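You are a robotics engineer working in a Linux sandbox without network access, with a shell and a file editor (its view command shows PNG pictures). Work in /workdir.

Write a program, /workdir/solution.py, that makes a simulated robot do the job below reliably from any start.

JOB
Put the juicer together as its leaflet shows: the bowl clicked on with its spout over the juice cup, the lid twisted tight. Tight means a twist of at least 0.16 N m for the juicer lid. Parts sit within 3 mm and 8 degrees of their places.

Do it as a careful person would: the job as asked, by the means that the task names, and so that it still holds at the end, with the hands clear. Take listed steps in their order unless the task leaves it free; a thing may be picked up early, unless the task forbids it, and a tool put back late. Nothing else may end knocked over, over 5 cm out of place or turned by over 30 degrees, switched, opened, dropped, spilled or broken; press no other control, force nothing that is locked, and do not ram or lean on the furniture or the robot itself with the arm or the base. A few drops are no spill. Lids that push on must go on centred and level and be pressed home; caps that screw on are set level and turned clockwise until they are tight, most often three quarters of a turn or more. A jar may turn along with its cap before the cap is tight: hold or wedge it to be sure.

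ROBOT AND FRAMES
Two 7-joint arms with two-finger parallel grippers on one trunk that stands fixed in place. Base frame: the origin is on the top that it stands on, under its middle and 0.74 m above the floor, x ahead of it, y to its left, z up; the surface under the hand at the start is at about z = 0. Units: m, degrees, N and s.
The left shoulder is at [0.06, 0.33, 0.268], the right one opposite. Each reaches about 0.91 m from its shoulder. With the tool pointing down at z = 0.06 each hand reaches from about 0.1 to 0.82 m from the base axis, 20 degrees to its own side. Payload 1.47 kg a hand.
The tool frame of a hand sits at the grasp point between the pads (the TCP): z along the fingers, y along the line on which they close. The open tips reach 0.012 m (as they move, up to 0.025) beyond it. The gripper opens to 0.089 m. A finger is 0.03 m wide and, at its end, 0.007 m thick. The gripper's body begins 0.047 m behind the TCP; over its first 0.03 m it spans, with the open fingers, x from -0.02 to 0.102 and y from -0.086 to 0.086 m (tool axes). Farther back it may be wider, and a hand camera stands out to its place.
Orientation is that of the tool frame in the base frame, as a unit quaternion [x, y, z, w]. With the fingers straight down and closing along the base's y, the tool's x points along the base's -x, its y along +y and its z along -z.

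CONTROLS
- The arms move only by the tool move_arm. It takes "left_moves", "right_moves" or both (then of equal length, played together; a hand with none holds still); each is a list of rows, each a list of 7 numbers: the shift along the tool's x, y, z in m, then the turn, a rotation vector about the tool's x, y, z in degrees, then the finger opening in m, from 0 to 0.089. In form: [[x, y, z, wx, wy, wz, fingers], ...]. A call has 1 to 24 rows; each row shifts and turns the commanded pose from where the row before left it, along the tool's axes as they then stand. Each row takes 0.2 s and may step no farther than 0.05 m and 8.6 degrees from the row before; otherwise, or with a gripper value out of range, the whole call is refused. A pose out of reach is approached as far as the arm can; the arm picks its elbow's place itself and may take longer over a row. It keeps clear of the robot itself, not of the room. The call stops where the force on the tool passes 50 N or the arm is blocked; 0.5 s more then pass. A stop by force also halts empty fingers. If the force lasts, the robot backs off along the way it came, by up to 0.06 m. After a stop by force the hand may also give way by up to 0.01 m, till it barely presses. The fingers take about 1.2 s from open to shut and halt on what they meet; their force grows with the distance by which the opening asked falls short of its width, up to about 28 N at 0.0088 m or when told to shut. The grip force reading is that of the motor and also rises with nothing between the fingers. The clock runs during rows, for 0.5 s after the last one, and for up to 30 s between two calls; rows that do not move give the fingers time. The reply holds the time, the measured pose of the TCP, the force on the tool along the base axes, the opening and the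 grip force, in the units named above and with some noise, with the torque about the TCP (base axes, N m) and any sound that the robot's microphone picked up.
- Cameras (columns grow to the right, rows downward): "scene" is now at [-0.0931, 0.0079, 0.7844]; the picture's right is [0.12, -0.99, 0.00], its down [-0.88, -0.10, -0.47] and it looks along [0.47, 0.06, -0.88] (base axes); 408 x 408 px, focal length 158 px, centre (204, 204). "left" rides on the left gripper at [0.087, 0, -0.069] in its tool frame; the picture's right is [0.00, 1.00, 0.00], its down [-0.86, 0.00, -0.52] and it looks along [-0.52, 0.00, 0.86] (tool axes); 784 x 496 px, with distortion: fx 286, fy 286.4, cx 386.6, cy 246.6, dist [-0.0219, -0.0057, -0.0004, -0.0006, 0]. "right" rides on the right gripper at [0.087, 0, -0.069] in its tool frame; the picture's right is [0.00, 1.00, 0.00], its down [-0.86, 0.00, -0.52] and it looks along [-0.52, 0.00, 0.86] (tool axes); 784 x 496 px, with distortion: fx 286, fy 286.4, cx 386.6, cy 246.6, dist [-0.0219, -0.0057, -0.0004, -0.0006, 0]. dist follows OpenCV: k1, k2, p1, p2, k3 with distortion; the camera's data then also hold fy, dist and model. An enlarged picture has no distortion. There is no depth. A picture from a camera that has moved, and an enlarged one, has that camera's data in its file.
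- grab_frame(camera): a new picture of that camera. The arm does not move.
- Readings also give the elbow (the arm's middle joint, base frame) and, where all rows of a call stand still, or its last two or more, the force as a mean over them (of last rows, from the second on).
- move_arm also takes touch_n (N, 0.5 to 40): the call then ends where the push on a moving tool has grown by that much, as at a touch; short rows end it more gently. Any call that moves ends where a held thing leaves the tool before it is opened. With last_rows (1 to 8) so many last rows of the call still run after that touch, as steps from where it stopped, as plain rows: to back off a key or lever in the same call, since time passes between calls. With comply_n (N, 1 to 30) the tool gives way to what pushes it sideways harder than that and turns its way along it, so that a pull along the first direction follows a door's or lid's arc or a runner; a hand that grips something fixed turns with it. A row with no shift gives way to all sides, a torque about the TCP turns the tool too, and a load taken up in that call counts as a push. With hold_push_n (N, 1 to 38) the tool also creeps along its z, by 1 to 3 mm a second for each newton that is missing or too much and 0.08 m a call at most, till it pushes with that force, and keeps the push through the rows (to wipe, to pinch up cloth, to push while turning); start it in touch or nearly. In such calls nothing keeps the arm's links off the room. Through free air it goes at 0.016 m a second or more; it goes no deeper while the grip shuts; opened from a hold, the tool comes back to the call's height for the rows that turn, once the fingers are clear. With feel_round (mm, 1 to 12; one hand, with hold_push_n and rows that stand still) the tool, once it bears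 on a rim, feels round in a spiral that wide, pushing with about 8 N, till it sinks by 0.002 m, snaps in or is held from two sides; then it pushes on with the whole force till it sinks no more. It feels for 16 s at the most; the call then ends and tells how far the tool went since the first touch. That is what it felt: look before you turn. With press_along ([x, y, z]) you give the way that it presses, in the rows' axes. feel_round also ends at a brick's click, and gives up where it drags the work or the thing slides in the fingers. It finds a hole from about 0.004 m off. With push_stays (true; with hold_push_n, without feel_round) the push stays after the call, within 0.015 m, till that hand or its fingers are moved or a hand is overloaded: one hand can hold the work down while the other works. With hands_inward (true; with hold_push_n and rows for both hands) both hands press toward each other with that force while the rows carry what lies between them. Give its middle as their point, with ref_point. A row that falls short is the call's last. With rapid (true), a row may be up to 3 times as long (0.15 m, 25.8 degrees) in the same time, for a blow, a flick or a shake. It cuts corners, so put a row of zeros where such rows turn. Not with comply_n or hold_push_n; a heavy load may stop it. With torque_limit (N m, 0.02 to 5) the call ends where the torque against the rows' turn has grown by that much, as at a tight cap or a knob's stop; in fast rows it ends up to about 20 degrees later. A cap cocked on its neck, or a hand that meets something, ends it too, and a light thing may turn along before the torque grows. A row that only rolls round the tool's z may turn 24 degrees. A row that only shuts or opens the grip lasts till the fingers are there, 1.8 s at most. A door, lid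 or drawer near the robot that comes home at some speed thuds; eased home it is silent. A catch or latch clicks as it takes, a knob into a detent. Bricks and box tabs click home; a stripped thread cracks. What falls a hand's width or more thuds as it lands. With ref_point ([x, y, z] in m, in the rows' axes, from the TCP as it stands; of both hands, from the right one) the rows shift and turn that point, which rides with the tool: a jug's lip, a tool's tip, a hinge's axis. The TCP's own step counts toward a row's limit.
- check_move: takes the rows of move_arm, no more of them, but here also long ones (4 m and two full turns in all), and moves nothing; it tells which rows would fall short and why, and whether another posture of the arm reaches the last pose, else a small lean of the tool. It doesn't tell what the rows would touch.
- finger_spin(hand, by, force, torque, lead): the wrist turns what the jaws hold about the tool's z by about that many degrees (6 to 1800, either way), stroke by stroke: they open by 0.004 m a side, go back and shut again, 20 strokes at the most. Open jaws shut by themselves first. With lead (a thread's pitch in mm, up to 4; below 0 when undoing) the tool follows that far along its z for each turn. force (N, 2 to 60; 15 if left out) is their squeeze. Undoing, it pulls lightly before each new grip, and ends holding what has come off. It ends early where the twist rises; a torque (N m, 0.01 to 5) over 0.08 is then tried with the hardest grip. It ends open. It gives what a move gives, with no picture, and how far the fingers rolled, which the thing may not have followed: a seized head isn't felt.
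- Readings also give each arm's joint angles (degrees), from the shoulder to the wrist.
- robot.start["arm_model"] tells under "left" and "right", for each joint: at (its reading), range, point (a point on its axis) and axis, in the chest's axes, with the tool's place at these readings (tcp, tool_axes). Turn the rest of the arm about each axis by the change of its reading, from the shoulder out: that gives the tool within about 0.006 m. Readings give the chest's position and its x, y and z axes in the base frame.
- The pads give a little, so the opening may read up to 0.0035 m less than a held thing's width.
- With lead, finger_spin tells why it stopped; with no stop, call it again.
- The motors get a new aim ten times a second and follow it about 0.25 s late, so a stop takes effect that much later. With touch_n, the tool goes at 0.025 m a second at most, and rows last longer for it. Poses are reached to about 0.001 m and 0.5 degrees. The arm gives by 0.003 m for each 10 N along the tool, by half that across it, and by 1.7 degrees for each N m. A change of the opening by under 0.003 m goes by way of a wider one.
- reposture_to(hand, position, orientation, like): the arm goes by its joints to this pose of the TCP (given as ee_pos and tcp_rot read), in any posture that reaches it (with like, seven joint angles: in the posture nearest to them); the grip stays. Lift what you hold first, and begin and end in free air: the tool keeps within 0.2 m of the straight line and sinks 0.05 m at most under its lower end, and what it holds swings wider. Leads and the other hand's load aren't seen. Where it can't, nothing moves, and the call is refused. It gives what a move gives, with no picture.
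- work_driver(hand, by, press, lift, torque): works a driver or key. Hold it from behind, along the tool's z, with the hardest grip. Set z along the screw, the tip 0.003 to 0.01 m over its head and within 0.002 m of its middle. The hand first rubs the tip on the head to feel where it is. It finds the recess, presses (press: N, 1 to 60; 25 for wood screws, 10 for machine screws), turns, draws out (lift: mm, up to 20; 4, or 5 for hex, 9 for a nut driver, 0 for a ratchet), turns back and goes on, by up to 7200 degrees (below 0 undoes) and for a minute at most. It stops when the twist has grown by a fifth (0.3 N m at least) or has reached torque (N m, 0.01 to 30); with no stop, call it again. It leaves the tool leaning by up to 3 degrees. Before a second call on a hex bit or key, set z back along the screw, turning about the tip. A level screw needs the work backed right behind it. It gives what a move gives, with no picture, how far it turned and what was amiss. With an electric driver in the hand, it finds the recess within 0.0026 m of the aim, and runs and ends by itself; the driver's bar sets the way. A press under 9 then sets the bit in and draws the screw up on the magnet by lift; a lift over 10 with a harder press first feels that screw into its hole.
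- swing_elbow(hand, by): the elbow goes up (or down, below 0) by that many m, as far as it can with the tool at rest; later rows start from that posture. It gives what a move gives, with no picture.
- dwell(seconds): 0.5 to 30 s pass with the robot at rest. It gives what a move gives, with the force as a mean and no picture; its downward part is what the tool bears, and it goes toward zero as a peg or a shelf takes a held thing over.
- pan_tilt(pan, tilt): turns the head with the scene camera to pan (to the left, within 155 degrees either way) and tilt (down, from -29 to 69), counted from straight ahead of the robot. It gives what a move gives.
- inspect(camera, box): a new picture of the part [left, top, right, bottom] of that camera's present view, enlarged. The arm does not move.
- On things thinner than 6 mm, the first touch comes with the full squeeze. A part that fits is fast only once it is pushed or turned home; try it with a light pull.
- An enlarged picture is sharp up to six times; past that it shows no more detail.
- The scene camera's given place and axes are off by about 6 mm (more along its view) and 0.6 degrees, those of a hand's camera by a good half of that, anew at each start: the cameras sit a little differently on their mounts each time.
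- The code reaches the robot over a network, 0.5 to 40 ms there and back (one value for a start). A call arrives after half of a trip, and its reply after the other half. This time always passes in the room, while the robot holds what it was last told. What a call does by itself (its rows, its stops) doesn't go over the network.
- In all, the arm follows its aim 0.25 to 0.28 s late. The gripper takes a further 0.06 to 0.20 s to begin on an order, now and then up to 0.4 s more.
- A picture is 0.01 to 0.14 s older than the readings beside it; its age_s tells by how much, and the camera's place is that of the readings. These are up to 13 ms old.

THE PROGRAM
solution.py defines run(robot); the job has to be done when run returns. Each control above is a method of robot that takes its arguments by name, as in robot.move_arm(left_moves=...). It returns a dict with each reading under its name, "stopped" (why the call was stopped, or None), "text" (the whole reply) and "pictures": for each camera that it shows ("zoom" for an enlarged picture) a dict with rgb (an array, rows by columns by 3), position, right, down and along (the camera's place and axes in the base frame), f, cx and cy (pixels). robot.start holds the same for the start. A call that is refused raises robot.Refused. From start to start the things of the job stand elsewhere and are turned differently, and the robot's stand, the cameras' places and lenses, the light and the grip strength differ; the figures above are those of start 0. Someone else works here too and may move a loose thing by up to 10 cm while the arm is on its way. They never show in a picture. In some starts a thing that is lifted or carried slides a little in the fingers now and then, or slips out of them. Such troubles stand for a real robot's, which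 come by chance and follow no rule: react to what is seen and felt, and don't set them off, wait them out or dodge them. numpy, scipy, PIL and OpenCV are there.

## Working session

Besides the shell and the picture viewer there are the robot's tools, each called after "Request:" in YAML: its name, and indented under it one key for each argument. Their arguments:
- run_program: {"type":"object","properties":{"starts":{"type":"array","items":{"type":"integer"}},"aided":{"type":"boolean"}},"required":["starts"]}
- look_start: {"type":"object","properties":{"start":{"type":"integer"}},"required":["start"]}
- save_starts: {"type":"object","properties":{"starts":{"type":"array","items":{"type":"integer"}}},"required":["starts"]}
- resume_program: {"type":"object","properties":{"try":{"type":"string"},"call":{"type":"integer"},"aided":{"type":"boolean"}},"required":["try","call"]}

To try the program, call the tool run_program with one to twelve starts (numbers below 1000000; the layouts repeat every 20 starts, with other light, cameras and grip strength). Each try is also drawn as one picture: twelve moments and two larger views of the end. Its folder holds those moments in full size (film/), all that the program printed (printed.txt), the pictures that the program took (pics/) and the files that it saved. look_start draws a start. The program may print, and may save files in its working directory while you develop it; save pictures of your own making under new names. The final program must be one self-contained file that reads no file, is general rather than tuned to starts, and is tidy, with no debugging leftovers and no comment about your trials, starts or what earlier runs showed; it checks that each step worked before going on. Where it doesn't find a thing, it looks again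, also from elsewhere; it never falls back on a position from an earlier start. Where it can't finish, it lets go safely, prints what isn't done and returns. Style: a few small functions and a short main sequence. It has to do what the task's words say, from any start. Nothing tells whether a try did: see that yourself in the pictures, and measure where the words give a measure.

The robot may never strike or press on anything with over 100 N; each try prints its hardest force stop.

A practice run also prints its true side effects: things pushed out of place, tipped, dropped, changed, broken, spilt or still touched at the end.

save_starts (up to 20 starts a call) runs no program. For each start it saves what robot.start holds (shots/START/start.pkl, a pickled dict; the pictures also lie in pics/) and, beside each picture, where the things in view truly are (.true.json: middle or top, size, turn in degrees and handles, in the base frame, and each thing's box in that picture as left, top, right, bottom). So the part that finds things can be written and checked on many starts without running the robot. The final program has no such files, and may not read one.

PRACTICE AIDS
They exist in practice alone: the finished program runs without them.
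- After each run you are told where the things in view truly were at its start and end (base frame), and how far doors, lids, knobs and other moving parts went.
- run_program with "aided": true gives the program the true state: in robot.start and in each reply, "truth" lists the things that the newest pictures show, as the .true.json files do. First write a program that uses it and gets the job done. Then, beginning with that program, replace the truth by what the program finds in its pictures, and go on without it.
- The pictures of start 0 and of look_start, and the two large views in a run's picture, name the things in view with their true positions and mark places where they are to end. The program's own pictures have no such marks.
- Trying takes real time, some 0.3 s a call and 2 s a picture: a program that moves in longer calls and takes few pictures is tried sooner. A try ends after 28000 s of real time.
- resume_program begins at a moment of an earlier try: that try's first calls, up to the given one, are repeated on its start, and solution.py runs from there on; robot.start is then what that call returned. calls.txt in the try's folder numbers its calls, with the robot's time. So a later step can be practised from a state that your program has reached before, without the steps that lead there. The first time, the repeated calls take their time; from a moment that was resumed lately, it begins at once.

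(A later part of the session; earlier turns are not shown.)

```bash
cd /workdir && ls && wc -l src/* && cat src/a_geom.py src/b_parts.py
```

```text
body.py
build_aided.sh
cal.pkl
core.py
data.py
dump.py
ev.sh
fake.py
lib.sh
lib0.py
mont.py
pics
pp.sh
rect.py
runs
rz.py
shots
sift.pkl
sift.py
solution.py
src
start0
t1.py
t2.py
v
vis.py
   77 src/a_geom.py
   53 src/aided.py
   79 src/b_parts.py
  160 src/c_vision.py
    0 src/d_find.py
   47 src/dev.py
  192 src/e_arm.py
  193 src/f_job.py
   10 src/z_main.py
  811 total
"""Puts the juicer together in the leaflet's order, guided by the hand cameras and by touch.

Lengths are in m and angles in radians. A pose is a 4 x 4 matrix in the robot's base frame.
A part's frame lies in the middle of its foot, with z up its axis.
"""
from dataclasses import dataclass

import cv2
import numpy as np
from scipy.ndimage import maximum_filter1d
from scipy.spatial.transform import Rotation, Slerp

DEG = np.pi / 180


class Trouble(Exception):
    """A step that cannot be finished."""


# ---------------------------------------------------------------- poses

def pose_of(x=0.0, y=0.0, z=0.0, turn=(0.0, 0.0, 0.0)):
    pose = np.eye(4)
    pose[:3, :3] = Rotation.from_rotvec(turn).as_matrix()
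    pose[:3, 3] = x, y, z
    return pose


def spin(angle):
    return pose_of(turn=(0.0, 0.0, angle))


def raised(pose, by):
    return pose_of(z=by) @ pose


def apply(pose, points):
    return points @ pose[..., :3, :3].swapaxes(-1, -2) + pose[..., None, :3, 3]


def turn_of(pose):
    return Rotation.from_matrix(pose[:3, :3]).as_rotvec()


def yaw_of(pose):
    return np.arctan2(pose[..., 1, 0] - pose[..., 0, 1], pose[..., 0, 0] + pose[..., 1, 1])


def upright(pose):
    """The same place and heading, standing straight on the table."""
    return pose_of(*pose[:2, 3]) @ spin(yaw_of(pose))


def tilt_of(pose):
    return np.arccos(np.clip(pose[2, 2], -1, 1))


def gap(one, other):
    return np.linalg.norm(one[:3, 3] - other[:3, 3])


def wrap(angle):
    return (angle + np.pi) % (2 * np.pi) - np.pi


def grid(*axes):
    return np.stack(np.meshgrid(*axes), -1).reshape(-1, len(axes))


def span(reach, step):
    return np.arange(-reach, reach + 1e-9, step)


inv = np.linalg.inv
DOWN = pose_of(turn=(0.0, np.pi, 0.0))


# ---------------------------------------------------------------- the things

@dataclass
class Shape:
    """What a thing looks like, in its own frame."""
    height: float
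    bulk: list          # upright cylinders (x, y, radius, top) to keep clear of
    rings: list = ()    # level circles (radius, z[, y])
    lines: list = ()    # straight edges (from, to)
    flanks: list = ()   # round walls (radius, z, radius, z), seen as two straight edges
    cores: list = ()    # opaque cylinders (radius, bottom, top)


@dataclass
class Step:
    """How a part is held and where it goes, in the frame of the juicer's base."""
    seat: tuple         # the place of its foot in the end
    entry: float        # height of its foot below which it can touch the juicer
    rest: float         # height of its foot where the hand can go no lower
    width: float        # what the fingers close on
    depth: float        # how far below its top the finger tips go
    opening: float
    wall: float = 0.0   # radius of the wall that is pinched; 0 for a grip across the middle


BASE, LEAFLET = "juicer base", "juicer leaflet"
CUP, BOWL, CAGE, SIEVE = "juice cup", "juicing bowl", "wiper cage", "juicer sieve"
AUGER, LID, PUSHER = "auger", "juicer lid", "pusher"

SHAPES = {
    BASE: Shape(
        0.131, [(0, 0, 0.063, 0.106), (0, 0, 0.007, 0.131), (0, -0.1, 0.045, 0.013)],
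        rings=[(0.0546, 0.1052), (0.0566, 0.1052), (0.0046, 0.131), (0.063, 0.0155), (0.030, 0.013, -0.1)],
        lines=[((0.036, -0.06, 0.009), (0.036, -0.136, 0.009)), ((-0.036, -0.06, 0.009), (-0.036, -0.136, 0.009)),
               ((-0.036, -0.136, 0.009), (0.036, -0.136, 0.009))],
        cores=[(0.063, 0, 0.016), (0.061, 0, 0.06), (0.0585, 0, 0.09), (0.0566, 0, 0.104)]),
    CUP: Shape(
        0.066, [(0, 0, 0.027, 0.066)],
        rings=[(0.027, 0.066), (0.0245, 0.066), (0.027, 0.0)], flanks=[(0.027, 0, 0.027, 0.066)],
        cores=[(0.027, 0, 0.065)]),
    BOWL: Shape(
        0.085, [(0, 0, 0.053, 0.085), (0.062, 0, 0.011, 0.075), (0.079, 0, 0.011, 0.075),
                (0, -0.065, 0.014, 0.035), (0, -0.088, 0.012, 0.03)],
        rings=[(0.053, 0.085), (0.050, 0.085), (0.053, 0.0)], flanks=[(0.053, 0, 0.053, 0.085)],
        cores=[(0.053, 0, 0.084)]),
    CAGE: Shape(
        0.076, [(0, 0, 0.048, 0.076)],
        rings=[(0.048, 0.076), (0.0445, 0.076), (0.044, 0.0)]),
    SIEVE: Shape(
        0.078, [(0, 0, 0.0435, 0.078)],
        rings=[(0.0435, 0.078), (0.040, 0.078), (0.0435, 0.069), (0.026, 0.0)], flanks=[(0.026, 0, 0.0425, 0.069)],
        cores=[(0.0435, 0.069, 0.077), (0.026, 0, 0.07), (0.032, 0.025, 0.07), (0.038, 0.05, 0.07)]),
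    AUGER: Shape(
        0.078, [(0, 0, 0.027, 0.065), (0, 0, 0.009, 0.078)],
        rings=[(0.009, 0.078), (0.026, 0.058), (0.021, 0.0)],
        cores=[(0.021, 0, 0.058), (0.009, 0, 0.077)]),
    LID: Shape(
        0.074, [(0, 0, 0.056, 0.016), (0, 0, 0.023, 0.074)],
        rings=[(0.023, 0.074), (0.020, 0.074), (0.056, 0.014), (0.056, 0.0)], flanks=[(0.023, 0.016, 0.023, 0.074)],
        cores=[(0.056, 0, 0.013), (0.023, 0, 0.073)]),
    PUSHER: Shape(
        0.076, [(0, 0, 0.0245, 0.076)],
        rings=[(0.0245, 0.072), (0.0245, 0.060), (0.0185, 0.0)], flanks=[(0.0185, 0, 0.0185, 0.06)],
        cores=[(0.0185, 0, 0.06), (0.0245, 0.06, 0.072)]),
}

STEPS = {
    CUP: Step((0, -0.1, 0.009), entry=0.013, rest=0.009, width=0.053, depth=0.022, opening=0.078),
    BOWL: Step((0, 0, 0.100), entry=0.131, rest=0.100, width=0.0055, depth=0.025, opening=0.03, wall=0.0515),
    CAGE: Step((0, 0, 0.104), entry=0.185, rest=0.123, width=0.006, depth=0.014, opening=0.03, wall=0.046),
    SIEVE: Step((0, 0, 0.104), entry=0.185, rest=0.120, width=0.006, depth=0.013, opening=0.03, wall=0.0415),
    AUGER: Step((0, 0, 0.104), entry=0.185, rest=0.104, width=0.0175, depth=0.011, opening=0.04),
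    LID: Step((0, 0, 0.173), entry=0.185, rest=0.177, width=0.046, depth=0.035, opening=0.072),
    PUSHER: Step((0, 0, 0.187), entry=0.247, rest=0.187, width=0.048, depth=0.014, opening=0.072),
}

CARD_HALF_DEPTH, CARD_HALF_WIDTH, CARD_HEIGHT = 0.0965, 0.21, 0.265
```

```bash
cd /workdir && cat src/c_vision.py src/e_arm.py
```

```text
# ---------------------------------------------------------------- pictures

class View:
    """An enlarged picture with its camera, corrected for how the camera sits on its mount."""

    def __init__(self, picture, mount=np.zeros(6)):
        self.f = picture["f"]
        self.centre = np.array([picture["cx"], picture["cy"]]) - 0.5
        self.image = cv2.GaussianBlur(np.sqrt(picture["rgb"].astype("f4") / 255), (0, 0), 1.0)
        self.open = np.ones(self.image.shape[:2], "u1")
        axes = np.array([picture[name] for name in ("right", "down", "along")]).T
        self.nominal = pose_of(*picture["position"], Rotation.from_matrix(axes).as_rotvec())
        self.set_mount(mount)

    def set_mount(self, mount):
        self.camera = self.nominal @ pose_of(*mount[:3], mount[3:])
        self.eye = self.camera[:3, 3]

    def project(self, points):
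        seen = (points - self.eye) @ self.camera[:3, :3]
        return self.centre + self.f * seen[..., :2] / np.maximum(seen[..., 2:], 0.01)

    def scale(self, points):
        """The length that one pixel covers at these points."""
        return (points - self.eye) @ self.camera[:3, 2] / self.f

    def cover(self, points):
        """Marks what lies within the outline of these points as hidden."""
        hull = cv2.convexHull(np.clip(self.project(points), -1e4, 1e4).astype("i4"))
        cv2.fillConvexPoly(self.open, hull, 0)

    def cells(self, pixels):
        """The rows and columns of the pixels, and whether they are in sight."""
        columns, rows = np.moveaxis(np.clip(pixels + 0.5, 0, np.array(self.open.shape[::-1]) - 1).astype(int), -1, 0)
        inside = (columns > 2) & (rows > 2) & (columns < self.open.shape[1] - 3) & (rows < self.open.shape[0] - 3)
        return rows, columns, inside & (self.open[rows, columns] > 0)

    def sample(self, pixels):
        return cv2.remap(self.image, pixels.astype("f4"), None, cv2.INTER_LINEAR, borderMode=cv2.BORDER_REPLICATE)


def ring_points(spacing, radius, z, y=0.0):
    """Points along a level circle, each followed by its tangent."""
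    angles = np.linspace(0, 2 * np.pi, max(12, int(2 * np.pi * radius / spacing)), endpoint=False)
    c, s = np.cos(angles), np.sin(angles)
    return np.c_[radius * c, y + radius * s, z + 0 * c, -s, c, 0 * c]


def line_points(spacing, start, end):
    """Points along a straight edge, each followed by its tangent."""
    along = np.subtract(end, start)
    length = np.linalg.norm(along)
    t = np.linspace(0.08, 0.92, max(2, int(length / spacing)))[:, None]
    return np.c_[start + t * along, 0 * t + along / length]


def flank_lines(eye, low_radius, low, high_radius, high):
    """The two edges that a round wall shows to the eye."""
    ratio = (low_radius + (high_radius - low_radius) * (eye[2] - low) / (high - low)) / np.hypot(*eye[:2])
    if abs(ratio) > 0.9:
        return []
    angles = np.arctan2(eye[1], eye[0]) + np.array([1, -1]) * np.arccos(ratio)
    return [((low_radius * c, low_radius * s, low), (high_radius * c, high_radius * s, high))
            for c, s in zip(np.cos(angles), np.sin(angles))]


def hidden(points, eye, cores):
    """Which points a part's own cylinders (radius, bottom, top) hide from the eye; all in the part's frame."""
    cores = np.reshape(cores, (-1, 3))
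    points, rays = points[:, None], (eye - points)[:, None]
    ends = np.sort(np.clip((cores[:, 1:] - points[..., 2:]) / (rays[..., 2:] + 1e-9), 0, 1), -1)
    nearest = np.clip(-(points * rays)[..., :2].sum(-1) / (rays[..., :2] ** 2).sum(-1), ends[..., 0], ends[..., 1])
    distance = np.linalg.norm(points[..., :2] + nearest[..., None] * rays[..., :2], axis=-1)
    return ((distance < cores[:, 0] - 0.0005) & (ends[..., 1] > ends[..., 0] + 1e-3)).any(1)


def outline(shape, eye, spacing):
    """The edge points of a shape, with their tangents, that can be seen from the eye."""
    lines = [*shape.lines, *(line for flank in shape.flanks for line in flank_lines(eye, *flank))]
    edges = np.vstack([ring_points(spacing, *ring) for ring in shape.rings] + [line_points(spacing, *line) for line in lines])
    return edges[~hidden(edges[:, :3], eye, shape.cores)]


def match(view, shape, pose, reach, floor):
    """Pairs the shape's edge points above the floor with edges of the picture within reach of them."""
    edges = outline(shape, apply(inv(pose), view.eye[None])[0], 0.003)
    points = apply(pose, edges[:, :3])
    pixels = view.project(points)
    keep = view.cells(pixels)[2] & (points[:, 2] > floor)
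    if keep.sum() < 10:
        return np.zeros((0, 9))
    edges, points, pixels = edges[keep], points[keep], pixels[keep]
    normals = (view.project(points + 1e-4 * edges[:, 3:] @ pose[:3, :3].T) - pixels)[:, ::-1] * [1, -1]
    normals /= np.linalg.norm(normals, axis=1, keepdims=True)
    scale = view.scale(points)
    width = max(2.0, reach / np.median(scale))
    offsets = span(np.ceil(width) + 1, 0.5)
    profiles = view.sample(pixels[:, None] + offsets[:, None] * normals[:, None])
    slopes = np.linalg.norm(profiles[:, 2:] - profiles[:, :-2], axis=-1)
    before, here, after, offsets = slopes[:, :-2], slopes[:, 1:-1], slopes[:, 2:], offsets[2:-2]
    peaks = here * (here >= after) * (here > before) * np.exp(-(offsets / width) ** 2)
    best = np.arange(len(peaks)), peaks.argmax(1)
    shift = offsets[best[1]] + 0.25 * (before - after)[best] / np.minimum((before - 2 * here + after)[best], -1e-9)
    shift = np.where(peaks[best] > 0.004, shift, 1e3)
    return np.c_[edges[:, :3], pixels + shift[:, None] * normals, normals * scale[:, None], here[best], scale]


def nudged(pose, change, pivot):
    """The pose shifted by change[:3] and turned by change[3:6] about a point this far up its axis."""
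    centre = pose_of(*(pose[:3, 3] + pivot * pose[:3, 2]))
    return centre @ pose_of(*change[:3], change[3:6]) @ inv(centre) @ pose


def misfits(view, pose, pairs):
    return ((view.project(apply(pose, pairs[:, :3])) - pairs[:, 3:5]) * pairs[:, 5:7]).sum(1)


def descend(residuals, x, spread, scale):
    """A few robust Gauss-Newton steps; spread is how far from zero each unknown is expected to be."""
    for _ in range(4):
        now = residuals(x)
        slopes = np.transpose([(residuals(x + step) - now) / 1e-6 for step in 1e-6 * np.eye(len(x))])
        weighted = slopes.T / (1 + (now / scale) ** 2) / 0.001 ** 2
        x = x - np.linalg.solve(weighted @ slopes + np.diag(spread ** -2.0), weighted @ now + x / spread ** 2)
    return x


def fit(shape, views, pose, spread, reach=0.002, floor=-1.0):
    """Refines a pose by the edges in the views; also gives the share of the edges that were found in place."""
    change, spread = np.zeros(6), np.array(spread, float)
    for reach in (reach, reach, 0.6 * reach, 0.0008):
        pairs = [match(view, shape, nudged(pose, change, shape.height), reach, floor) for view in views]

        def residuals(x):
            moved = nudged(pose, x, shape.height)
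            return np.concatenate([misfits(view, moved, some) for view, some in zip(views, pairs)])

        change = descend(residuals, change, spread, 0.3 * reach)
    errors = abs(residuals(change))
    return nudged(pose, change, shape.height), (errors < 0.0005).sum() / (len(errors) + 10)


def calibrate(views, poses):
    """Finds the camera's mount and the base's pose from views of the base, in each of which it was found."""
    shape, start = SHAPES[BASE], upright(poses[0])
    spread = np.array([0.02, 0.02, 1e-6, 1e-6, 1e-6, 0.1] + [0.004] * 3 + [0.4 * DEG] * 3)
    x = np.zeros(12)
    for scale in (0.004, 0.0005, 0.0003, 0.0003):
        pairs = [match(view, shape, pose, 0.001, -1.0) for view, pose in zip(views, poses)]

        def residuals(x):
            for view in views:
                view.set_mount(x[6:])
            return np.concatenate([misfits(view, nudged(start, x, 0), some) for view, some in zip(views, pairs)])

        x = descend(residuals, x, spread, scale)
        poses = [nudged(start, x, 0)] * len(views)
    return x[6:], poses[0], np.mean(abs(residuals(x)) < 0.0005)


# ---------------------------------------------------------------- keeping clear

SHOULDERS = {"left": np.array([0.06, 0.33, 0.268]), "right": np.array([0.06, -0.33, 0.268])}
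WRIST_RANGE = 130 * DEG
UNSEEN_HEIGHT = 0.13    # taken for whatever stands beyond the outermost things


def tip_reach(opening):
    """How far the finger tips stand out beyond the TCP."""
    return np.interp(opening, [0, 0.02, 0.045, 0.06, 0.07, 0.08, 0.089],
                     [0.0245, 0.025, 0.0235, 0.021, 0.0185, 0.0155, 0.012])


def finger_points(opening, side):
    tip, pad = tip_reach(opening), opening / 2
    profile = [(pad, tip), (pad + 0.0065, tip), (pad + 0.013, tip - 0.01), (pad + 0.022, -0.018),
               (0.045 + 0.45 * opening, -0.04), (pad, tip - 0.04)]
    return np.array([(x, side * y, z) for y, z in profile for x in (-0.015, 0, 0.015)])


def hand_points(opening):
    """Points on the outside of fingers, body and camera, in the tool frame."""
    body = grid([-0.03, 0, 0.035], [-0.053, 0, 0.053], [-0.047, -0.1])
    camera = grid([0.05, 0.07, 0.105], [-0.02, 0, 0.02], [-0.058, -0.1])
    return np.vstack([finger_points(opening, 1), finger_points(opening, -1), body, camera])


def foot_points(name):
    """Points round the foot of a part, in its own frame."""
    disc = [(0, 0)] + [(k * np.cos(a * DEG), k * np.sin(a * DEG)) for k, step in ((1, 24), (0.5, 45)) for a in range(0, 360, step)]
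    return np.array([(x + r * u, y + r * v, 0) for x, y, r, _ in SHAPES[name].bulk for u, v in disc])


def cylinders(things):
    """Rows (x, y, radius, top) of upright cylinders that cover the things, the leaflet aside."""
    rows = []
    for name, pose in things.items():
        for x, y, radius, top in SHAPES[name].bulk if name != LEAFLET else ():
            place = apply(pose, np.array([[x, y, top]]))[0]
            rows.append((place[0], place[1], radius, place[2]))
    return np.array(rows).reshape(-1, 4)


class Room:
    """What a hand has to keep clear of, as upright obstacles that each have a height."""

    def __init__(self, things, without=()):
        everything = cylinders(things)
        self.sides = (everything[:, 1] - everything[:, 2]).min() - 0.04, (everything[:, 1] + everything[:, 2]).max() + 0.04
        self.posts = np.vstack([cylinders({name: pose for name, pose in things.items() if name not in without}),
                                [(*shoulder[:2], 0.06, 1.0) for shoulder in SHOULDERS.values()]])
        self.card = things[LEAFLET]
        self.stairs = np.arange(8) / 8
        self.tops = np.r_[self.posts[:, 3], CARD_HEIGHT * (self.stairs + 1 / 8), UNSEEN_HEIGHT, 1.0]

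    def beside(self, points):
        """How far each point is beside each obstacle: the things, the leaflet's slope, the unseen sides, the back."""
        x, y = points[..., :1], points[..., 1:2]
        posts = np.hypot(x - self.posts[:, 0], y - self.posts[:, 1]) - self.posts[:, 2]
        on_card = apply(inv(self.card), points)
        card = np.maximum(abs(on_card[..., :1]) - CARD_HALF_DEPTH * (1 - self.stairs),
                          abs(on_card[..., 1:2]) - CARD_HALF_WIDTH - 0.005)
        return np.concatenate([posts, card, np.minimum(y - self.sides[0], self.sides[1] - y),
                               CARD_HALF_DEPTH - on_card[..., :1]], -1)

    def clearance(self, poses, points):
        """For each tool pose, the least distance of its points from anything."""
        points = apply(poses, points)
        return np.maximum(self.beside(points), points[..., 2:] - self.tops).min((-1, -2))

    def lowest(self, way, points, floor, margins):
        """For each pose at height 0, how far up it has to go to pass over all that comes within the margin."""
        points = apply(way, points)
        below = np.where(self.beside(points) < margins[:, None, None], self.tops + 0.018, floor).max(-1)
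        return (np.maximum(below, floor) - points[..., 2]).max(-1)


# ---------------------------------------------------------------- the arms

class Arm:
    """One arm with its gripper and camera."""

    def __init__(self, robot, side):
        self.robot, self.side, self.shoulder = robot, side, SHOULDERS[side]
        self.reply = robot.start
        self.opening = min(0.089, self.read("grip_width"))
        self.mount = np.zeros(6)
        self.load = self.grip = None

    def read(self, name):
        return self.reply[f"{self.side}_{name}"]

    @property
    def pose(self):
        return pose_of(*self.read("ee_pos"), Rotation.from_quat(self.read("tcp_rot")).as_rotvec())

    def wrist(self, poses):
        """The wrist's turn from the middle of its range, where the camera points away from the shoulder."""
        out = poses[..., :2, 3] - self.shoulder[:2]
        return wrap(yaw_of(poses @ DOWN) - np.arctan2(out[..., 1], out[..., 0]) - np.pi)

    def reaches(self, poses):
        root = poses[..., :3, 3] - 0.247 * poses[..., :3, 2] - self.shoulder
        out = np.hypot(root[..., 0], root[..., 1]) - 0.076
        stretch = np.hypot(out, root[..., 2])
        return (out > 0.06) & (stretch > 0.125) & (stretch < 0.62) & (abs(self.wrist(poses)) < WRIST_RANGE)

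    def move(self, *way, step=0.04, **options):
        """Moves through the poses in rows of even length; tells why it stopped, or None."""
        while len(way):
            way = np.array([self.pose, *way])
            turns = Rotation.from_matrix(way[:, :3, :3])
            sizes = np.maximum(np.linalg.norm(np.diff(way[:, :3, 3], axis=0), axis=1) / step,
                               (turns[:-1].inv() * turns[1:]).magnitude() / (7 * DEG))
            along = np.r_[0, np.cumsum(sizes + 1e-6)]
            marks = np.linspace(0, along[-1], int(along[-1]) + 2)
            way = np.tile(np.eye(4), (len(marks), 1, 1)), way
            way[0][:, :3, :3] = Slerp(along, turns)(marks).as_matrix()
            way[0][:, :3, 3] = np.transpose([np.interp(marks, along, way[1][:, i, 3]) for i in range(3)])
            way = way[0]
            steps = (inv(way[:-1]) @ way[1:])[:24]
            rows = [[*map(float, (*one[:3, 3], *turn_of(one) / DEG, self.opening))] for one in steps]
            self.reply = self.robot.move_arm(**{f"{self.side}_moves": rows}, **options)
            if self.reply["stopped"]:
                return self.reply["stopped"]
            way = way[25:]
        return None

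    def rise(self, by, **options):
        return self.move(raised(self.pose, by), **options)

    def settle(self, goal):
        for _ in range(3):
            if gap(self.pose, goal) < 0.0005 or self.move(goal):
                break

    def fingers(self, opening):
        self.opening = opening
        self.move(self.pose)

    def lift_elbow(self):
        """Swings the elbow back up where it has drifted off to the side."""
        out, elbow = self.pose[:2, 3] - self.shoulder[:2], self.read("elbow") - self.shoulder
        if abs(out[0] * elbow[1] - out[1] * elbow[0]) > 0.08 * np.linalg.norm(out):
            self.reply = self.robot.swing_elbow(hand=self.side, by=0.3)

    def sweep(self, goal, bends):
        """Poses at height 0 from here to the goal, bent sideways, round the shoulder and within the wrist's range."""
        ends = np.array([self.pose, goal])
        out = ends[:, :2, 3] - self.shoulder[:2]
        wrists, yaws = self.wrist(ends), yaw_of(ends @ DOWN)
        leans = [turn_of(inv(spin(yaw) @ DOWN) @ end) for yaw, end in zip(yaws, ends)]
        nearest = min(0.22, *np.linalg.norm(out, axis=1))
        ahead = out[1] - out[0]
        way = []
        for t in np.linspace(0, 1, 40):
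            aside = bends[0] * np.sin(np.pi * t) + bends[1] * np.sin(2 * np.pi * t)
            at = out[0] + t * ahead + aside * np.array([-ahead[1], ahead[0]])
            at *= max(1, nearest / np.linalg.norm(at))
            yaw = np.arctan2(at[1], at[0]) + np.pi + wrists[0] + t * (wrists[1] - wrists[0])
            way.append(pose_of(*at + self.shoulder[:2]) @ spin(yaw) @ DOWN
                       @ pose_of(turn=leans[0] + t * (leans[1] - leans[0])))
        return np.array(way)

    def route(self, goal, room, bends):
        """A way to the goal that is no higher than it has to be with a load, and well up without one."""
        way, points = self.sweep(goal, bends), hand_points(self.opening)
        if self.load:
            points = np.vstack([points, apply(inv(self.grip), foot_points(self.load))])
        gone = np.r_[0, np.cumsum(np.linalg.norm(np.diff(way[:, :2, 3], axis=0), axis=1))]
        margins = np.minimum(0.02, 0.004 + 0.3 * np.minimum(gone, gone[-1] - gone))
        heights = maximum_filter1d(room.lowest(way, points, 0.022 if self.load else UNSEEN_HEIGHT, margins), 3)
        heights = np.minimum(heights, 0.42)
        if not self.load:
            heights = np.maximum(heights, np.linspace(self.pose[2, 3], goal[2, 3], len(way)))
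        heights[:2], heights[-3:] = np.maximum(heights[:2], self.pose[2, 3]), np.maximum(heights[-3:], goal[2, 3])
        way[:, 2, 3] = heights
        drop = apply(way, points)[..., 2].min(-1)
        return way, (drop[1:] * np.diff(gone)).sum() + 0.03 * abs(np.diff(heights)).sum()

    def travel(self, goal, room):
        """Goes to the goal past all things; tells why it stopped, or None."""
        bends = grid(span(0.4, 0.1), span(0.1, 0.1)) if self.load else [(0, 0)]
        way, _ = min((self.route(goal, room, bend) for bend in bends), key=lambda route: route[1])
        step = 0.025 if self.load else 0.04
        stop = gap(self.pose, way[0]) > 0.005 and self.move(way[0], step=step)
        stop = stop or self.move(*way[1:], step=step)
        if not stop:
            self.lift_elbow()
        return stop or (gap(self.pose, goal) > 0.004 and self.move(goal, step=step)) or None
```

```bash
cd /workdir && cat src/f_job.py src/z_main.py src/dev.py src/aided.py build_aided.sh lib.sh data.py
```

```text
# ---------------------------------------------------------------- the job

CAMERA = pose_of(0.087, 0, -0.069) @ pose_of(turn=(0, -31.15 * DEG, 0)) @ spin(90 * DEG)


def look(arm, points, margin=0.0):
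    """An enlarged picture of these points from the arm's camera."""
    points = (points[:, None] + grid(*[[-margin, margin]] * 2, [0])).reshape(-1, 3)
    seen = apply(inv(arm.pose @ CAMERA), points)
    pixels = np.array([386.6, 246.6]) + 286 * seen[:, :2] / np.maximum(seen[:, 2:], 0.02)
    size = np.array([784, 496])
    low, high = np.clip(pixels.min(0), 0, size), np.clip(pixels.max(0), 0, size)
    extent = size * np.clip(((high - low) / size).max(), 1 / 6, 1)
    corner = np.clip((low + high - extent) / 2, 0, size - extent)
    box = [int(value) for value in (*corner, *corner + extent)]
    return View(arm.robot.inspect(camera=arm.side, box=box)["pictures"]["zoom"], arm.mount)


def corners(name, pose):
    foot = foot_points(name)
    return apply(pose, np.vstack([foot, foot * 0.8 + [0, 0, SHAPES[name].height]]))


def grips(name):
    """Tool poses in the part's frame by which it can be held, each with what speaks against it."""
    step = STEPS[name]
    for side in (1, -1) if step.wall else (1,):
        for lean in (0, 10 * DEG, -10 * DEG):
            tips = pose_of(0, side * step.wall, SHAPES[name].height - step.depth)
            yield tips @ DOWN @ pose_of(turn=(0, lean, 0)) @ pose_of(z=-tip_reach(step.width)), abs(lean) * 0.05


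class Job:
    def __init__(self, robot):
        self.robot = robot
        self.arms = [Arm(robot, side) for side in SHOULDERS]
        self.things = {}
        self.mounted = []

    def room(self, *without):
        return Room(self.things, without)

    def seat(self, name):
        return self.things[BOWL if BOWL in self.mounted else BASE] @ pose_of(z=-0.1 * (BOWL in self.mounted)) @ pose_of(*STEPS[name].seat)

    def merit(self, arm, poses, opening, room):
        """How good tool poses are: clear of things, within reach and with the wrist far from its stop."""
        free = room.clearance(poses, hand_points(opening))
        ease = -0.004 * (arm.wrist(poses) / WRIST_RANGE) ** 2
        return np.where(arm.reaches(poses) & arm.reaches(raised(poses, 0.06)), np.minimum(free, 0.03) + ease, -1.0)

    def setting(self, arm, name, grip):
        """The best turn of a held part about its axis for setting it in place, and the merit of that."""
        step = STEPS[name]
        turns = np.array([spin(a * DEG) for a in (range(0, 360, 5) if name != BOWL else (0,))])
        tools = raised(self.seat(name), step.rest - step.seat[2]) @ turns @ grip
        merits = self.merit(arm, tools, step.opening, self.room(name, *([] if name in (CUP, BOWL) else self.mounted)))
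        if name == LID:
            merits = merits + 0.01 * arm.wrist(tools)
        return turns[merits.argmax()], merits.max()

    def plan(self, name):
        """The arm and the grip (in the part's frame) that suit both picking up and setting down."""
        turns = np.array([spin(a * DEG) for a in range(0, 360, 10)])
        choices = []
        for arm in self.arms:
            for grip, against in grips(name):
                tools = self.things[name] @ turns @ grip
                picks = self.merit(arm, tools, STEPS[name].opening, self.room(name))
                for index in range(len(turns)) if name == BOWL else [picks.argmax()]:
                    tool = tools[index]
                    if name == BOWL and turns[index][0, 1] * grip[1, 3] > 0.7 * STEPS[name].wall:
                        continue
                    sets = self.setting(arm, name, turns[index] @ grip)[1]
                    far = np.linalg.norm(tool[:3, 3] - arm.shoulder)
                    choices.append((min(picks[index], sets) + 0.2 * (picks[index] + sets) - against - 0.02 * far,
                                    arm, turns[index] @ grip))
        merit, arm, grip = max(choices, key=lambda choice: choice[0])
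        if merit < -0.5:
            raise Trouble(f"no hand reaches the {name}")
        return arm, grip

    def park(self, arm):
        side = np.sign(arm.shoulder[1])
        goal = pose_of(0.43, 0.08 + 0.38 * side, 0.42) @ spin(np.pi) @ DOWN @ pose_of(turn=(0, 8 * DEG, 0))
        if gap(arm.pose, goal) > 0.02:
            arm.travel(goal, self.room())

    def use(self, arm):
        for other in self.arms:
            if other is not arm:
                self.park(other)

    def pick(self, name):
        step = STEPS[name]
        for _ in range(6):
            arm, grip = self.plan(name)
            self.use(arm)
            arm.opening = step.opening
            expected = self.things[name]
            arm.travel(raised(expected @ grip, step.depth + 0.05), self.room())
            if not self.locate(arm, name):
                continue
            if gap(self.things[name], expected) > 0.012:
                continue
            goal = self.things[name] @ grip
            arm.move(raised(goal, step.depth + 0.012))
            if arm.move(goal, step=0.008, touch_n=5):
                arm.move(raised(arm.pose, 0.06))
                continue
            arm.settle(goal)
            arm.fingers(0.0)
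            if not self.holds(arm, name):
                arm.fingers(step.opening)
                arm.move(raised(arm.pose, 0.06))
                continue
            arm.load, arm.grip = name, inv(self.things[name]) @ arm.pose
            arm.rise(0.02, step=0.02)
            if self.holds(arm, name):
                return arm
            arm.load = None
            arm.move(raised(arm.pose, 0.04))
        raise Trouble(f"the {name} could not be picked up")

    def holds(self, arm, name):
        width = STEPS[name].width
        return abs(arm.read("grip_width") - width) < min(0.006, 0.6 * width)

    def aim(self, arm, name, turn, height):
        """The tool pose that puts the held part's foot at this height over its seat."""
        return raised(self.seat(name), height - STEPS[name].seat[2]) @ turn @ arm.grip

    def lower(self, arm, name):
        """Carries the held part over its seat and lowers it; tells whether it got all the way down."""
        step = STEPS[name]
        turn, _ = self.setting(arm, name, arm.grip)
        if arm.travel(self.aim(arm, name, turn, step.entry + 0.02), self.room(name)):
            return False
        for height in sorted({step.entry + 0.008, step.rest + 0.008}, reverse=True):
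            if not self.holds(arm, name):
                return False
            self.in_hand(arm, name)
            goal = self.aim(arm, name, turn, height)
            arm.settle(raised(goal, arm.pose[2, 3] - goal[2, 3]))
            if arm.move(goal, step=0.008, touch_n=4):
                return False
        self.in_hand(arm, name)
        arm.settle(self.aim(arm, name, turn, step.rest + 0.008))
        arm.move(self.aim(arm, name, turn, step.rest - 0.005), step=0.003, touch_n=6 if name == BOWL else 4)
        return (arm.pose @ inv(arm.grip))[2, 3] < step.rest + 0.003

    def tighten(self, arm):
        for _ in range(6):
            while arm.wrist(arm.pose) > -WRIST_RANGE:
                axis = arm.pose @ inv(arm.grip)
                arm.move(axis @ spin(-12 * DEG) @ arm.grip, hold_push_n=5)
                if arm.read("wrist_torque")[2] > 0.28:
                    return
            arm.fingers(STEPS[LID].opening)
            axis = arm.pose @ inv(arm.grip)
            arm.move(*[axis @ spin(6 * DEG * k) @ arm.grip for k in range(1, 31)])
            arm.fingers(0.0)
        raise Trouble("the lid does not get tight")

    def release(self, arm, name):
        step = STEPS[name]
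        arm.fingers(step.width + 0.006)
        arm.fingers(step.width + 0.016)
        arm.load = None
        arm.move(raised(arm.pose, step.depth + 0.04), step=0.02)

    def mount(self, name):
        for _ in range(4):
            arm = self.pick(name)
            for _ in range(5):
                if self.lower(arm, name) or not self.holds(arm, name):
                    break
            else:
                raise Trouble(f"the {name} does not go into its place")
            if not self.holds(arm, name):
                arm.load = None
                self.lost(arm, name)
                continue
            if name == LID:
                self.tighten(arm)
            self.release(arm, name)
            self.things[name] = self.seat(name)
            self.mounted.append(name)
            self.verify(arm, name)
            return
        raise Trouble(f"the {name} could not be mounted")


def run(robot):
    job = Job(robot)
    try:
        job.survey()
        for name in STEPS:
            job.mount(name)
    except Trouble as trouble:
        print("Not done:", trouble)
    for arm in job.arms:
        job.park(arm)


# ================= dev
import pickle, sys, time, traceback
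np.set_printoptions(precision=4, suppress=True, linewidth=200)
LOG = []; META = []; TRUTH = {}
def log(*a):
    with open('log.txt', 'a') as f: print(*a, file=f)
def tpose(t):
    a = np.radians(t['yaw']); off = {BOWL: [-0.0185, 0.0235], BASE: [0, 0.0365]}.get(t['name'], [0, 0])
    return pose_of(*t['centre'][:2], t['foot_top_z'][0]) @ spin(a) @ pose_of(*off)
def fmt(T):
    return '(%.1f %.1f %.1f y%.0f t%.1f)' % (*T[:3, 3] * 1000, yaw_of(T) / DEG, tilt_of(T) / DEG)
def ftr(n):
    t = TRUTH.get(n)
    return 'T(%.1f %.1f %.0f y%.0f t%s)' % (*tpose(t)[:3, 3] * 1000, t['yaw'], t['tilt']) if t else 'T?'
def stack():
    return [f.name for f in traceback.extract_stack() if f.filename == __file__ or 'solution' in f.filename]
class Proxy:
    def __init__(s, r):
        s.r = r; s.start = r.start; s.Refused = r.Refused; s.n = 0; s.last = r.start; s.upd(r.start)
    def upd(s, r):
        for t in r.get('truth') or []:
            if 'yaw' in t: TRUTH[t['name']] = t
    def __getattr__(s, name):
        def call(**k):
            r = getattr(s.r, name)(**k); s.n += 1; s.upd(r)
            st = '>'.join(x for x in stack() if x not in ('run', 'call', 'stack', 'move', 'mount', '<lambda>', 'real_run'))
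            if name in ('move_arm', 'swing_elbow'):
                s.last = r
                h = k.get('hand') or ('left' if 'left_moves' in k else 'right')
                T = pose_of(*r[h + '_ee_pos'], Rotation.from_quat(r[h + '_tcp_rot']).as_rotvec())
                J = r[h + '_joint angles']
                log(s.n, '%.0fs' % r['time_s'], h[0], st, fmt(T @ DOWN), 'F', r[h + '_force'], 'Tz', r[h + '_wrist_torque'][2], 'w%.1f' % (r[h + '_grip_width'] * 1000),
                    'J', *np.round(J).astype(int), 'Ez%.2f' % r[h + '_elbow'][2], ('STOP ' + r['stopped'][14:110]) if r['stopped'] else '', ('HEARD %s' % r['heard']) if r.get('heard') else '')
            elif name == 'inspect':
                h = k['camera']; m = dict(n=s.n, stack=st, cam=h, box=k['box'], truth=dict(TRUTH), pic={a: b for a, b in r['pictures']['zoom'].items() if a != 'rgb'}, **CTX)
                if h != 'scene': m.update(tcp=s.last[h + '_ee_pos'], rot=s.last[h + '_tcp_rot'], w=s.last[h + '_grip_width'])
                META.append(m); pickle.dump(META, open('meta.pkl', 'wb'))
                if r.get('heard'): log(s.n, 'HEARD', r['heard'])
            return r
        return call
CTX = {}
real_run = run
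def run(robot):
    try: real_run(Proxy(robot))
    except Exception: log(traceback.format_exc()); print(traceback.format_exc()[-600:])
def survey(s):
    s.things = {LEAFLET: pose_of(0.5, 0.1), BASE: pose_of(0.3, 0.1)}
    for arm in s.arms:
        arm.rise(0.40 - arm.pose[2, 3])
    for arm in s.arms: s.park(arm)
    s.robot.pan_tilt(pan=8, tilt=52)
    CTX['name'] = 'over'
    s.robot.inspect(camera='scene', box=[110, 110, 300, 300])
    for arm in s.arms: s.robot.inspect(camera=arm.side, box=[130, 0, 654, 331])
    for n in list(SHAPES) + [LEAFLET]: s.things[n] = tpose(TRUTH[n])
    s.things[LEAFLET] = pose_of(*s.things[LEAFLET][:2, 3])
    log('TRUTH', *[n + ftr(n) for n in s.things])
    CTX['name'] = BASE
    for arm in s.arms:
        s.use(arm)
        B = s.things[BASE]; out = B[:2, 3] - arm.shoulder[:2]; az = np.arctan2(out[1], out[0])
        for w, z, side in ((-100, 0.30, 0.04), (-35, 0.21, -0.03), (35, 0.30, -0.04), (100, 0.21, 0.03)):
            arm.travel(pose_of(*B[:2, 3], z) @ spin(az + np.pi + w * DEG) @ DOWN @ pose_of(y=side), s.room())
            look(arm, corners(BASE, B), 0.012)
def locate(s, arm, name):
    CTX['name'] = name
    look(arm, corners(name, s.things[name]), 0.02)
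    s.robot.grab_frame(camera='scene')
    new = tpose(TRUTH[name])
    log('  LOCATE', name, ftr(name), 'MOVED %.0f' % (gap(new, s.things[name]) * 1000) if gap(new, s.things[name]) > 0.003 else '')
    if TRUTH[name]['tilt'] > 10: raise Trouble(name + ' fell over')
    for n in SHAPES:
        if n not in s.mounted:
            if n != name and gap(tpose(TRUTH[n]), s.things[n]) > 0.003: log('  OTHER MOVED', n, fmt(s.things[n]), ftr(n))
            s.things[n] = tpose(TRUTH[n])
    return True
def in_hand(s, arm, name):
    CTX['name'] = name
    exp = arm.pose @ inv(arm.grip)
    look(arm, corners(name, exp), 0.015)
    t = tpose(TRUTH[name]); d = (t[:3, 3] - exp[:3, 3])
    log('  INHAND', name, fmt(exp), ftr(name), 'd', (d * 1000).round(1), 'SLID' if np.linalg.norm(d) > 0.0025 or TRUTH[name]['tilt'] > 2 else '', 'base', ftr(BASE))
    if gap(tpose(TRUTH[BASE]), s.things[BASE]) > 0.002: log('  BASE MOVED'); s.things[BASE] = tpose(TRUTH[BASE])
    if np.linalg.norm(d) > 0.0015: arm.grip = inv(pose_of(*d) @ exp) @ arm.pose
def verify(s, arm, name):
    CTX['name'] = name
    look(arm, corners(name, s.things[name])[len(foot_points(name)):] if name not in (CUP, BOWL) else corners(name, s.things[name]), 0.03)
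    if name == BOWL: s.things[BOWL] = tpose(TRUTH[BOWL])
    log('  VERIFY', name, fmt(s.things[name]), ftr(name))
def lost(s, arm, name):
    arm.opening = 0.089
    s.park(arm); CTX['name'] = 'lost ' + name
    s.robot.inspect(camera='scene', box=[110, 110, 300, 300])
    for a in s.arms: s.robot.inspect(camera=a.side, box=[130, 0, 654, 331])
    log('  LOST', name, ftr(name), 'from', fmt(s.things[name]))
    if TRUTH[name]['tilt'] > 10 or TRUTH[name]['foot_top_z'][0] > 0.02: raise Trouble(name + ' fell over')
    s.things[name] = tpose(TRUTH[name])
Job.survey, Job.locate, Job.in_hand, Job.verify, Job.lost = survey, locate, in_hand, verify, lost
cat src/a_geom.py src/b_parts.py src/c_vision.py src/e_arm.py src/f_job.py src/z_main.py src/dev.py src/aided.py > solution.py
cat src/a_geom.py src/b_parts.py src/c_vision.py src/d_find.py src/e_arm.py > core.py
import pickle,cv2,glob,numpy as np
def load(run):
    M=pickle.load(open(f'{run}/meta.pkl','rb'))
    files=sorted(glob.glob(f'{run}/pics/*_zoom.png'))
    assert len(files)==len(M),(run,len(files),len(M))
    for m,f in zip(M,files): m['file']=f
    return M
def pic(m):
    return dict(m['pic'],rgb=cv2.imread(m['file'])[...,::-1])
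from core import *
np.set_printoptions(precision=4,suppress=True,linewidth=200)
def tpose(t):
    a = np.radians(t['yaw']); off = {BOWL: [-0.0185, 0.0235], BASE: [0, 0.0365]}.get(t['name'], [0, 0])
    return pose_of(*t['centre'][:2], t['foot_top_z'][0]) @ spin(a) @ pose_of(*off)
def tool(m): return pose_of(*m['tcp'],Rotation.from_quat(m['rot']).as_rotvec())
def view(m,mount=np.zeros(6)):
    v=View(pic(m),mount)
    if 'tcp' in m:
        for s in(1,-1): v.cover(apply(tool(m),finger_points(m['w'],s)))
    return v
def draw(v,shape,pose,img=None,col=(0,255,255)):
    if img is None:
        img=(v.image**2*255).astype('u1')[...,::-1].copy(); img[v.open==0]=img[v.open==0]//2+[60,0,0]
    E=outline(shape,apply(inv(pose),v.eye[None])[0],0.003)
    for u in v.project(apply(pose,E[:,:3])): cv2.circle(img,tuple(np.round(np.clip(u,-999,1999)).astype(int).tolist()),1,col,-1)
    return img
def fmt(T): return '(%.1f %.1f %.1f y%.1f t%.1f)' % (*T[:3, 3] * 1000, yaw_of(T) / DEG, tilt_of(T) / DEG)
```

```bash
cd /workdir && ls runs shots | head -80; cat mont.py; cat t2.py; cat fake.py; cat ev.sh; nproc; free -g
```

```text
runs:
002_start0
003_start0
004_start0
005_start0
006_start0
007_start0
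008_start0
009_start0
010_start0
011_start20
011_start21
011_start22
011_start23
011_start24
011_start25
012_start1
013_start2
013_start3
013_start4
013_start5
013_start6
013_start7
014_start0
015_start2
015_start3
015_start4
015_start5
015_start6
015_start7
015_start8
015_start9

shots:
0
1
10
11
12
13
14
15
16
17
18
19
2
3
4
5
6
7
8
9
import sys,cv2,numpy as np
def mont(files,out,cols,scale=1.0,labels=True):
    ims=[cv2.imread(f) if isinstance(f,str) else f for f in files]
    ims=[cv2.resize(i,None,fx=scale,fy=scale,interpolation=cv2.INTER_AREA if scale<1 else cv2.INTER_CUBIC) for i in ims]
    h=max(i.shape[0] for i in ims); w=max(i.shape[1] for i in ims)
    rows=(len(ims)+cols-1)//cols
    M=np.zeros((rows*h,cols*w,3),np.uint8)
    for k,i in enumerate(ims):
        M[k//cols*h:k//cols*h+i.shape[0],k%cols*w:k%cols*w+i.shape[1]]=i
        if labels and isinstance(files[k],str): cv2.putText(M,files[k][-34:],(k%cols*w+3,k//cols*h+12),0,0.4,(0,255,255),1)
    cv2.imwrite(out,M)
if __name__=='__main__':
    mont(sys.argv[4:],sys.argv[1],int(sys.argv[2]),float(sys.argv[3]))
from data import *
import time
def align(v,shape,pose):
    E=outline(shape,apply(inv(pose),v.eye[None])[0],0.006); P=apply(pose,E[:,:3]); uv=v.project(P)
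    n=(v.project(P+1e-4*E[:,3:]@pose[:3,:3].T)-uv)[:,::-1]*[1,-1]; n/=np.linalg.norm(n,axis=1,keepdims=True)
    sh=grid(span(.009,.001),span(.009,.001),span(.006,.002)); q=v.project(P+sh[:,None])
    g=np.sqrt(np.minimum(np.linalg.norm(v.sample(q+n)-v.sample(q-n),axis=-1),0.1)).mean(1)
    return pose_of(*sh[g.argmax()])@pose
C={}
for run in ['runs/012_start1']+sorted(glob.glob('runs/015*')):
    M=load(run)
    for h in('left','right'):
        ms=[m for m in M if m['name']==BASE and m['cam']==h]; T=tpose(ms[-1]['truth'][BASE])
        V=[view(m) for m in ms]; t=time.time()
        P=[fit(SHAPES[BASE],[v],align(v,SHAPES[BASE],T),[.01,.01,.01,.01,.01,.03]) for v in V]
        mt,p,q=calibrate(V,[p for p,_ in P]); C[run,h]=mt,p
        print(run[-7:],h[0],(mt[:3]*1000).round(1),(mt[3:]/DEG).round(2),((p-T)[:2,3]*1000).round(1),'yaw %.1f'%(wrap(yaw_of(p)-yaw_of(T))/DEG),'q %.2f'%q,np.round([q for _,q in P],2),'%.1fs'%(time.time()-t))
pickle.dump(C,open('cal.pkl','wb'))
"""kinematic stand-in to catch plain bugs"""
import numpy as np, pickle, json, glob, sys, time, os
import solution as S
from scipy.spatial.transform import Rotation as R
class Fake:
    class Refused(Exception): pass
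    def __init__(s,k):
        s.start=pickle.load(open(f'/workdir/shots/{k}/start.pkl','rb')); s.st=dict(s.start); T={}
        for f in glob.glob(f'/workdir/shots/{k}/pics/*.true.json'):
            d=json.load(open(f)); d=d if isinstance(d,list) else d.get('things',d)
            for t in d: T[t['name']]=t
        s.st['truth']=list(T.values()); s.start['truth']=s.st['truth']
        s.st['pictures']={'zoom':dict(rgb=np.zeros((10,10,3),'u1'),f=1,cx=0,cy=0,position=np.zeros(3),right=[1,0,0],down=[0,1,0],along=[0,0,1])}
    def move_arm(s,**k):
        h='left' if 'left_moves' in k else 'right'; T=S.pose_of(*s.st[h+'_ee_pos'],R.from_quat(s.st[h+'_tcp_rot']).as_rotvec()); rows=k[h+'_moves']; assert 1<=len(rows)<=24
        for r in rows:
            assert np.linalg.norm(r[:3])<=0.05 and np.linalg.norm(r[3:6])<=8.6; T=T@S.pose_of(*r[:3],np.radians(r[3:6]))
        s.st[h+'_ee_pos']=T[:3,3]; s.st[h+'_tcp_rot']=R.from_matrix(T[:3,:3]).as_quat(); s.st[h+'_grip_width']=rows[-1][6]; s.st[h+'_wrist_torque']=[0,0,0.3]
        return dict(s.st)
    def __getattr__(s,n): return lambda **k: dict(s.st)
S.Job.holds=lambda s,a,n: True
S.Job.in_hand=lambda s,a,n: None
S.Job.verify=lambda s,a,n: None
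S.Job.locate=lambda s,a,n: True
S.Arm.lift_elbow=lambda s: None
os.chdir('/tmp')
tr=S.Arm.travel
def travel(s,g,room):
    t=time.time()
    if s.load:
        way,c=min((s.route(g,room,b) for b in S.grid(S.span(0.4,0.1),S.span(0.1,0.1))),key=lambda r:r[1])
        print('  ',s.side,s.load,'foot cm:',' '.join('%.0f'%(100*(w@S.inv(s.grip))[2,3]) for w in way[::2]),'%.1fs'%(time.time()-t),'reach',s.reaches(way).all())
    return tr(s,g,room)
S.Arm.travel=travel
for k in sys.argv[1:]:
    print(k); S.run(Fake(int(k)))
for d in "$@"; do echo "== $d"; grep -E "MOVED|SLID|LOST|VERIFY|HEARD|STOP|^Refused|Error" $d/log.txt | grep -v "as much as was asked" | sed -E 's/ base T.*//; s/ F \[/ F[/; s/STOP +[0-9]* \((left|right) hand\)://' | cut -c1-190 | head -${N:-14}; done
2
               total        used        free      shared  buff/cache   available
Mem:               3           0           3           0           0           3
Swap:              0           0           0
```

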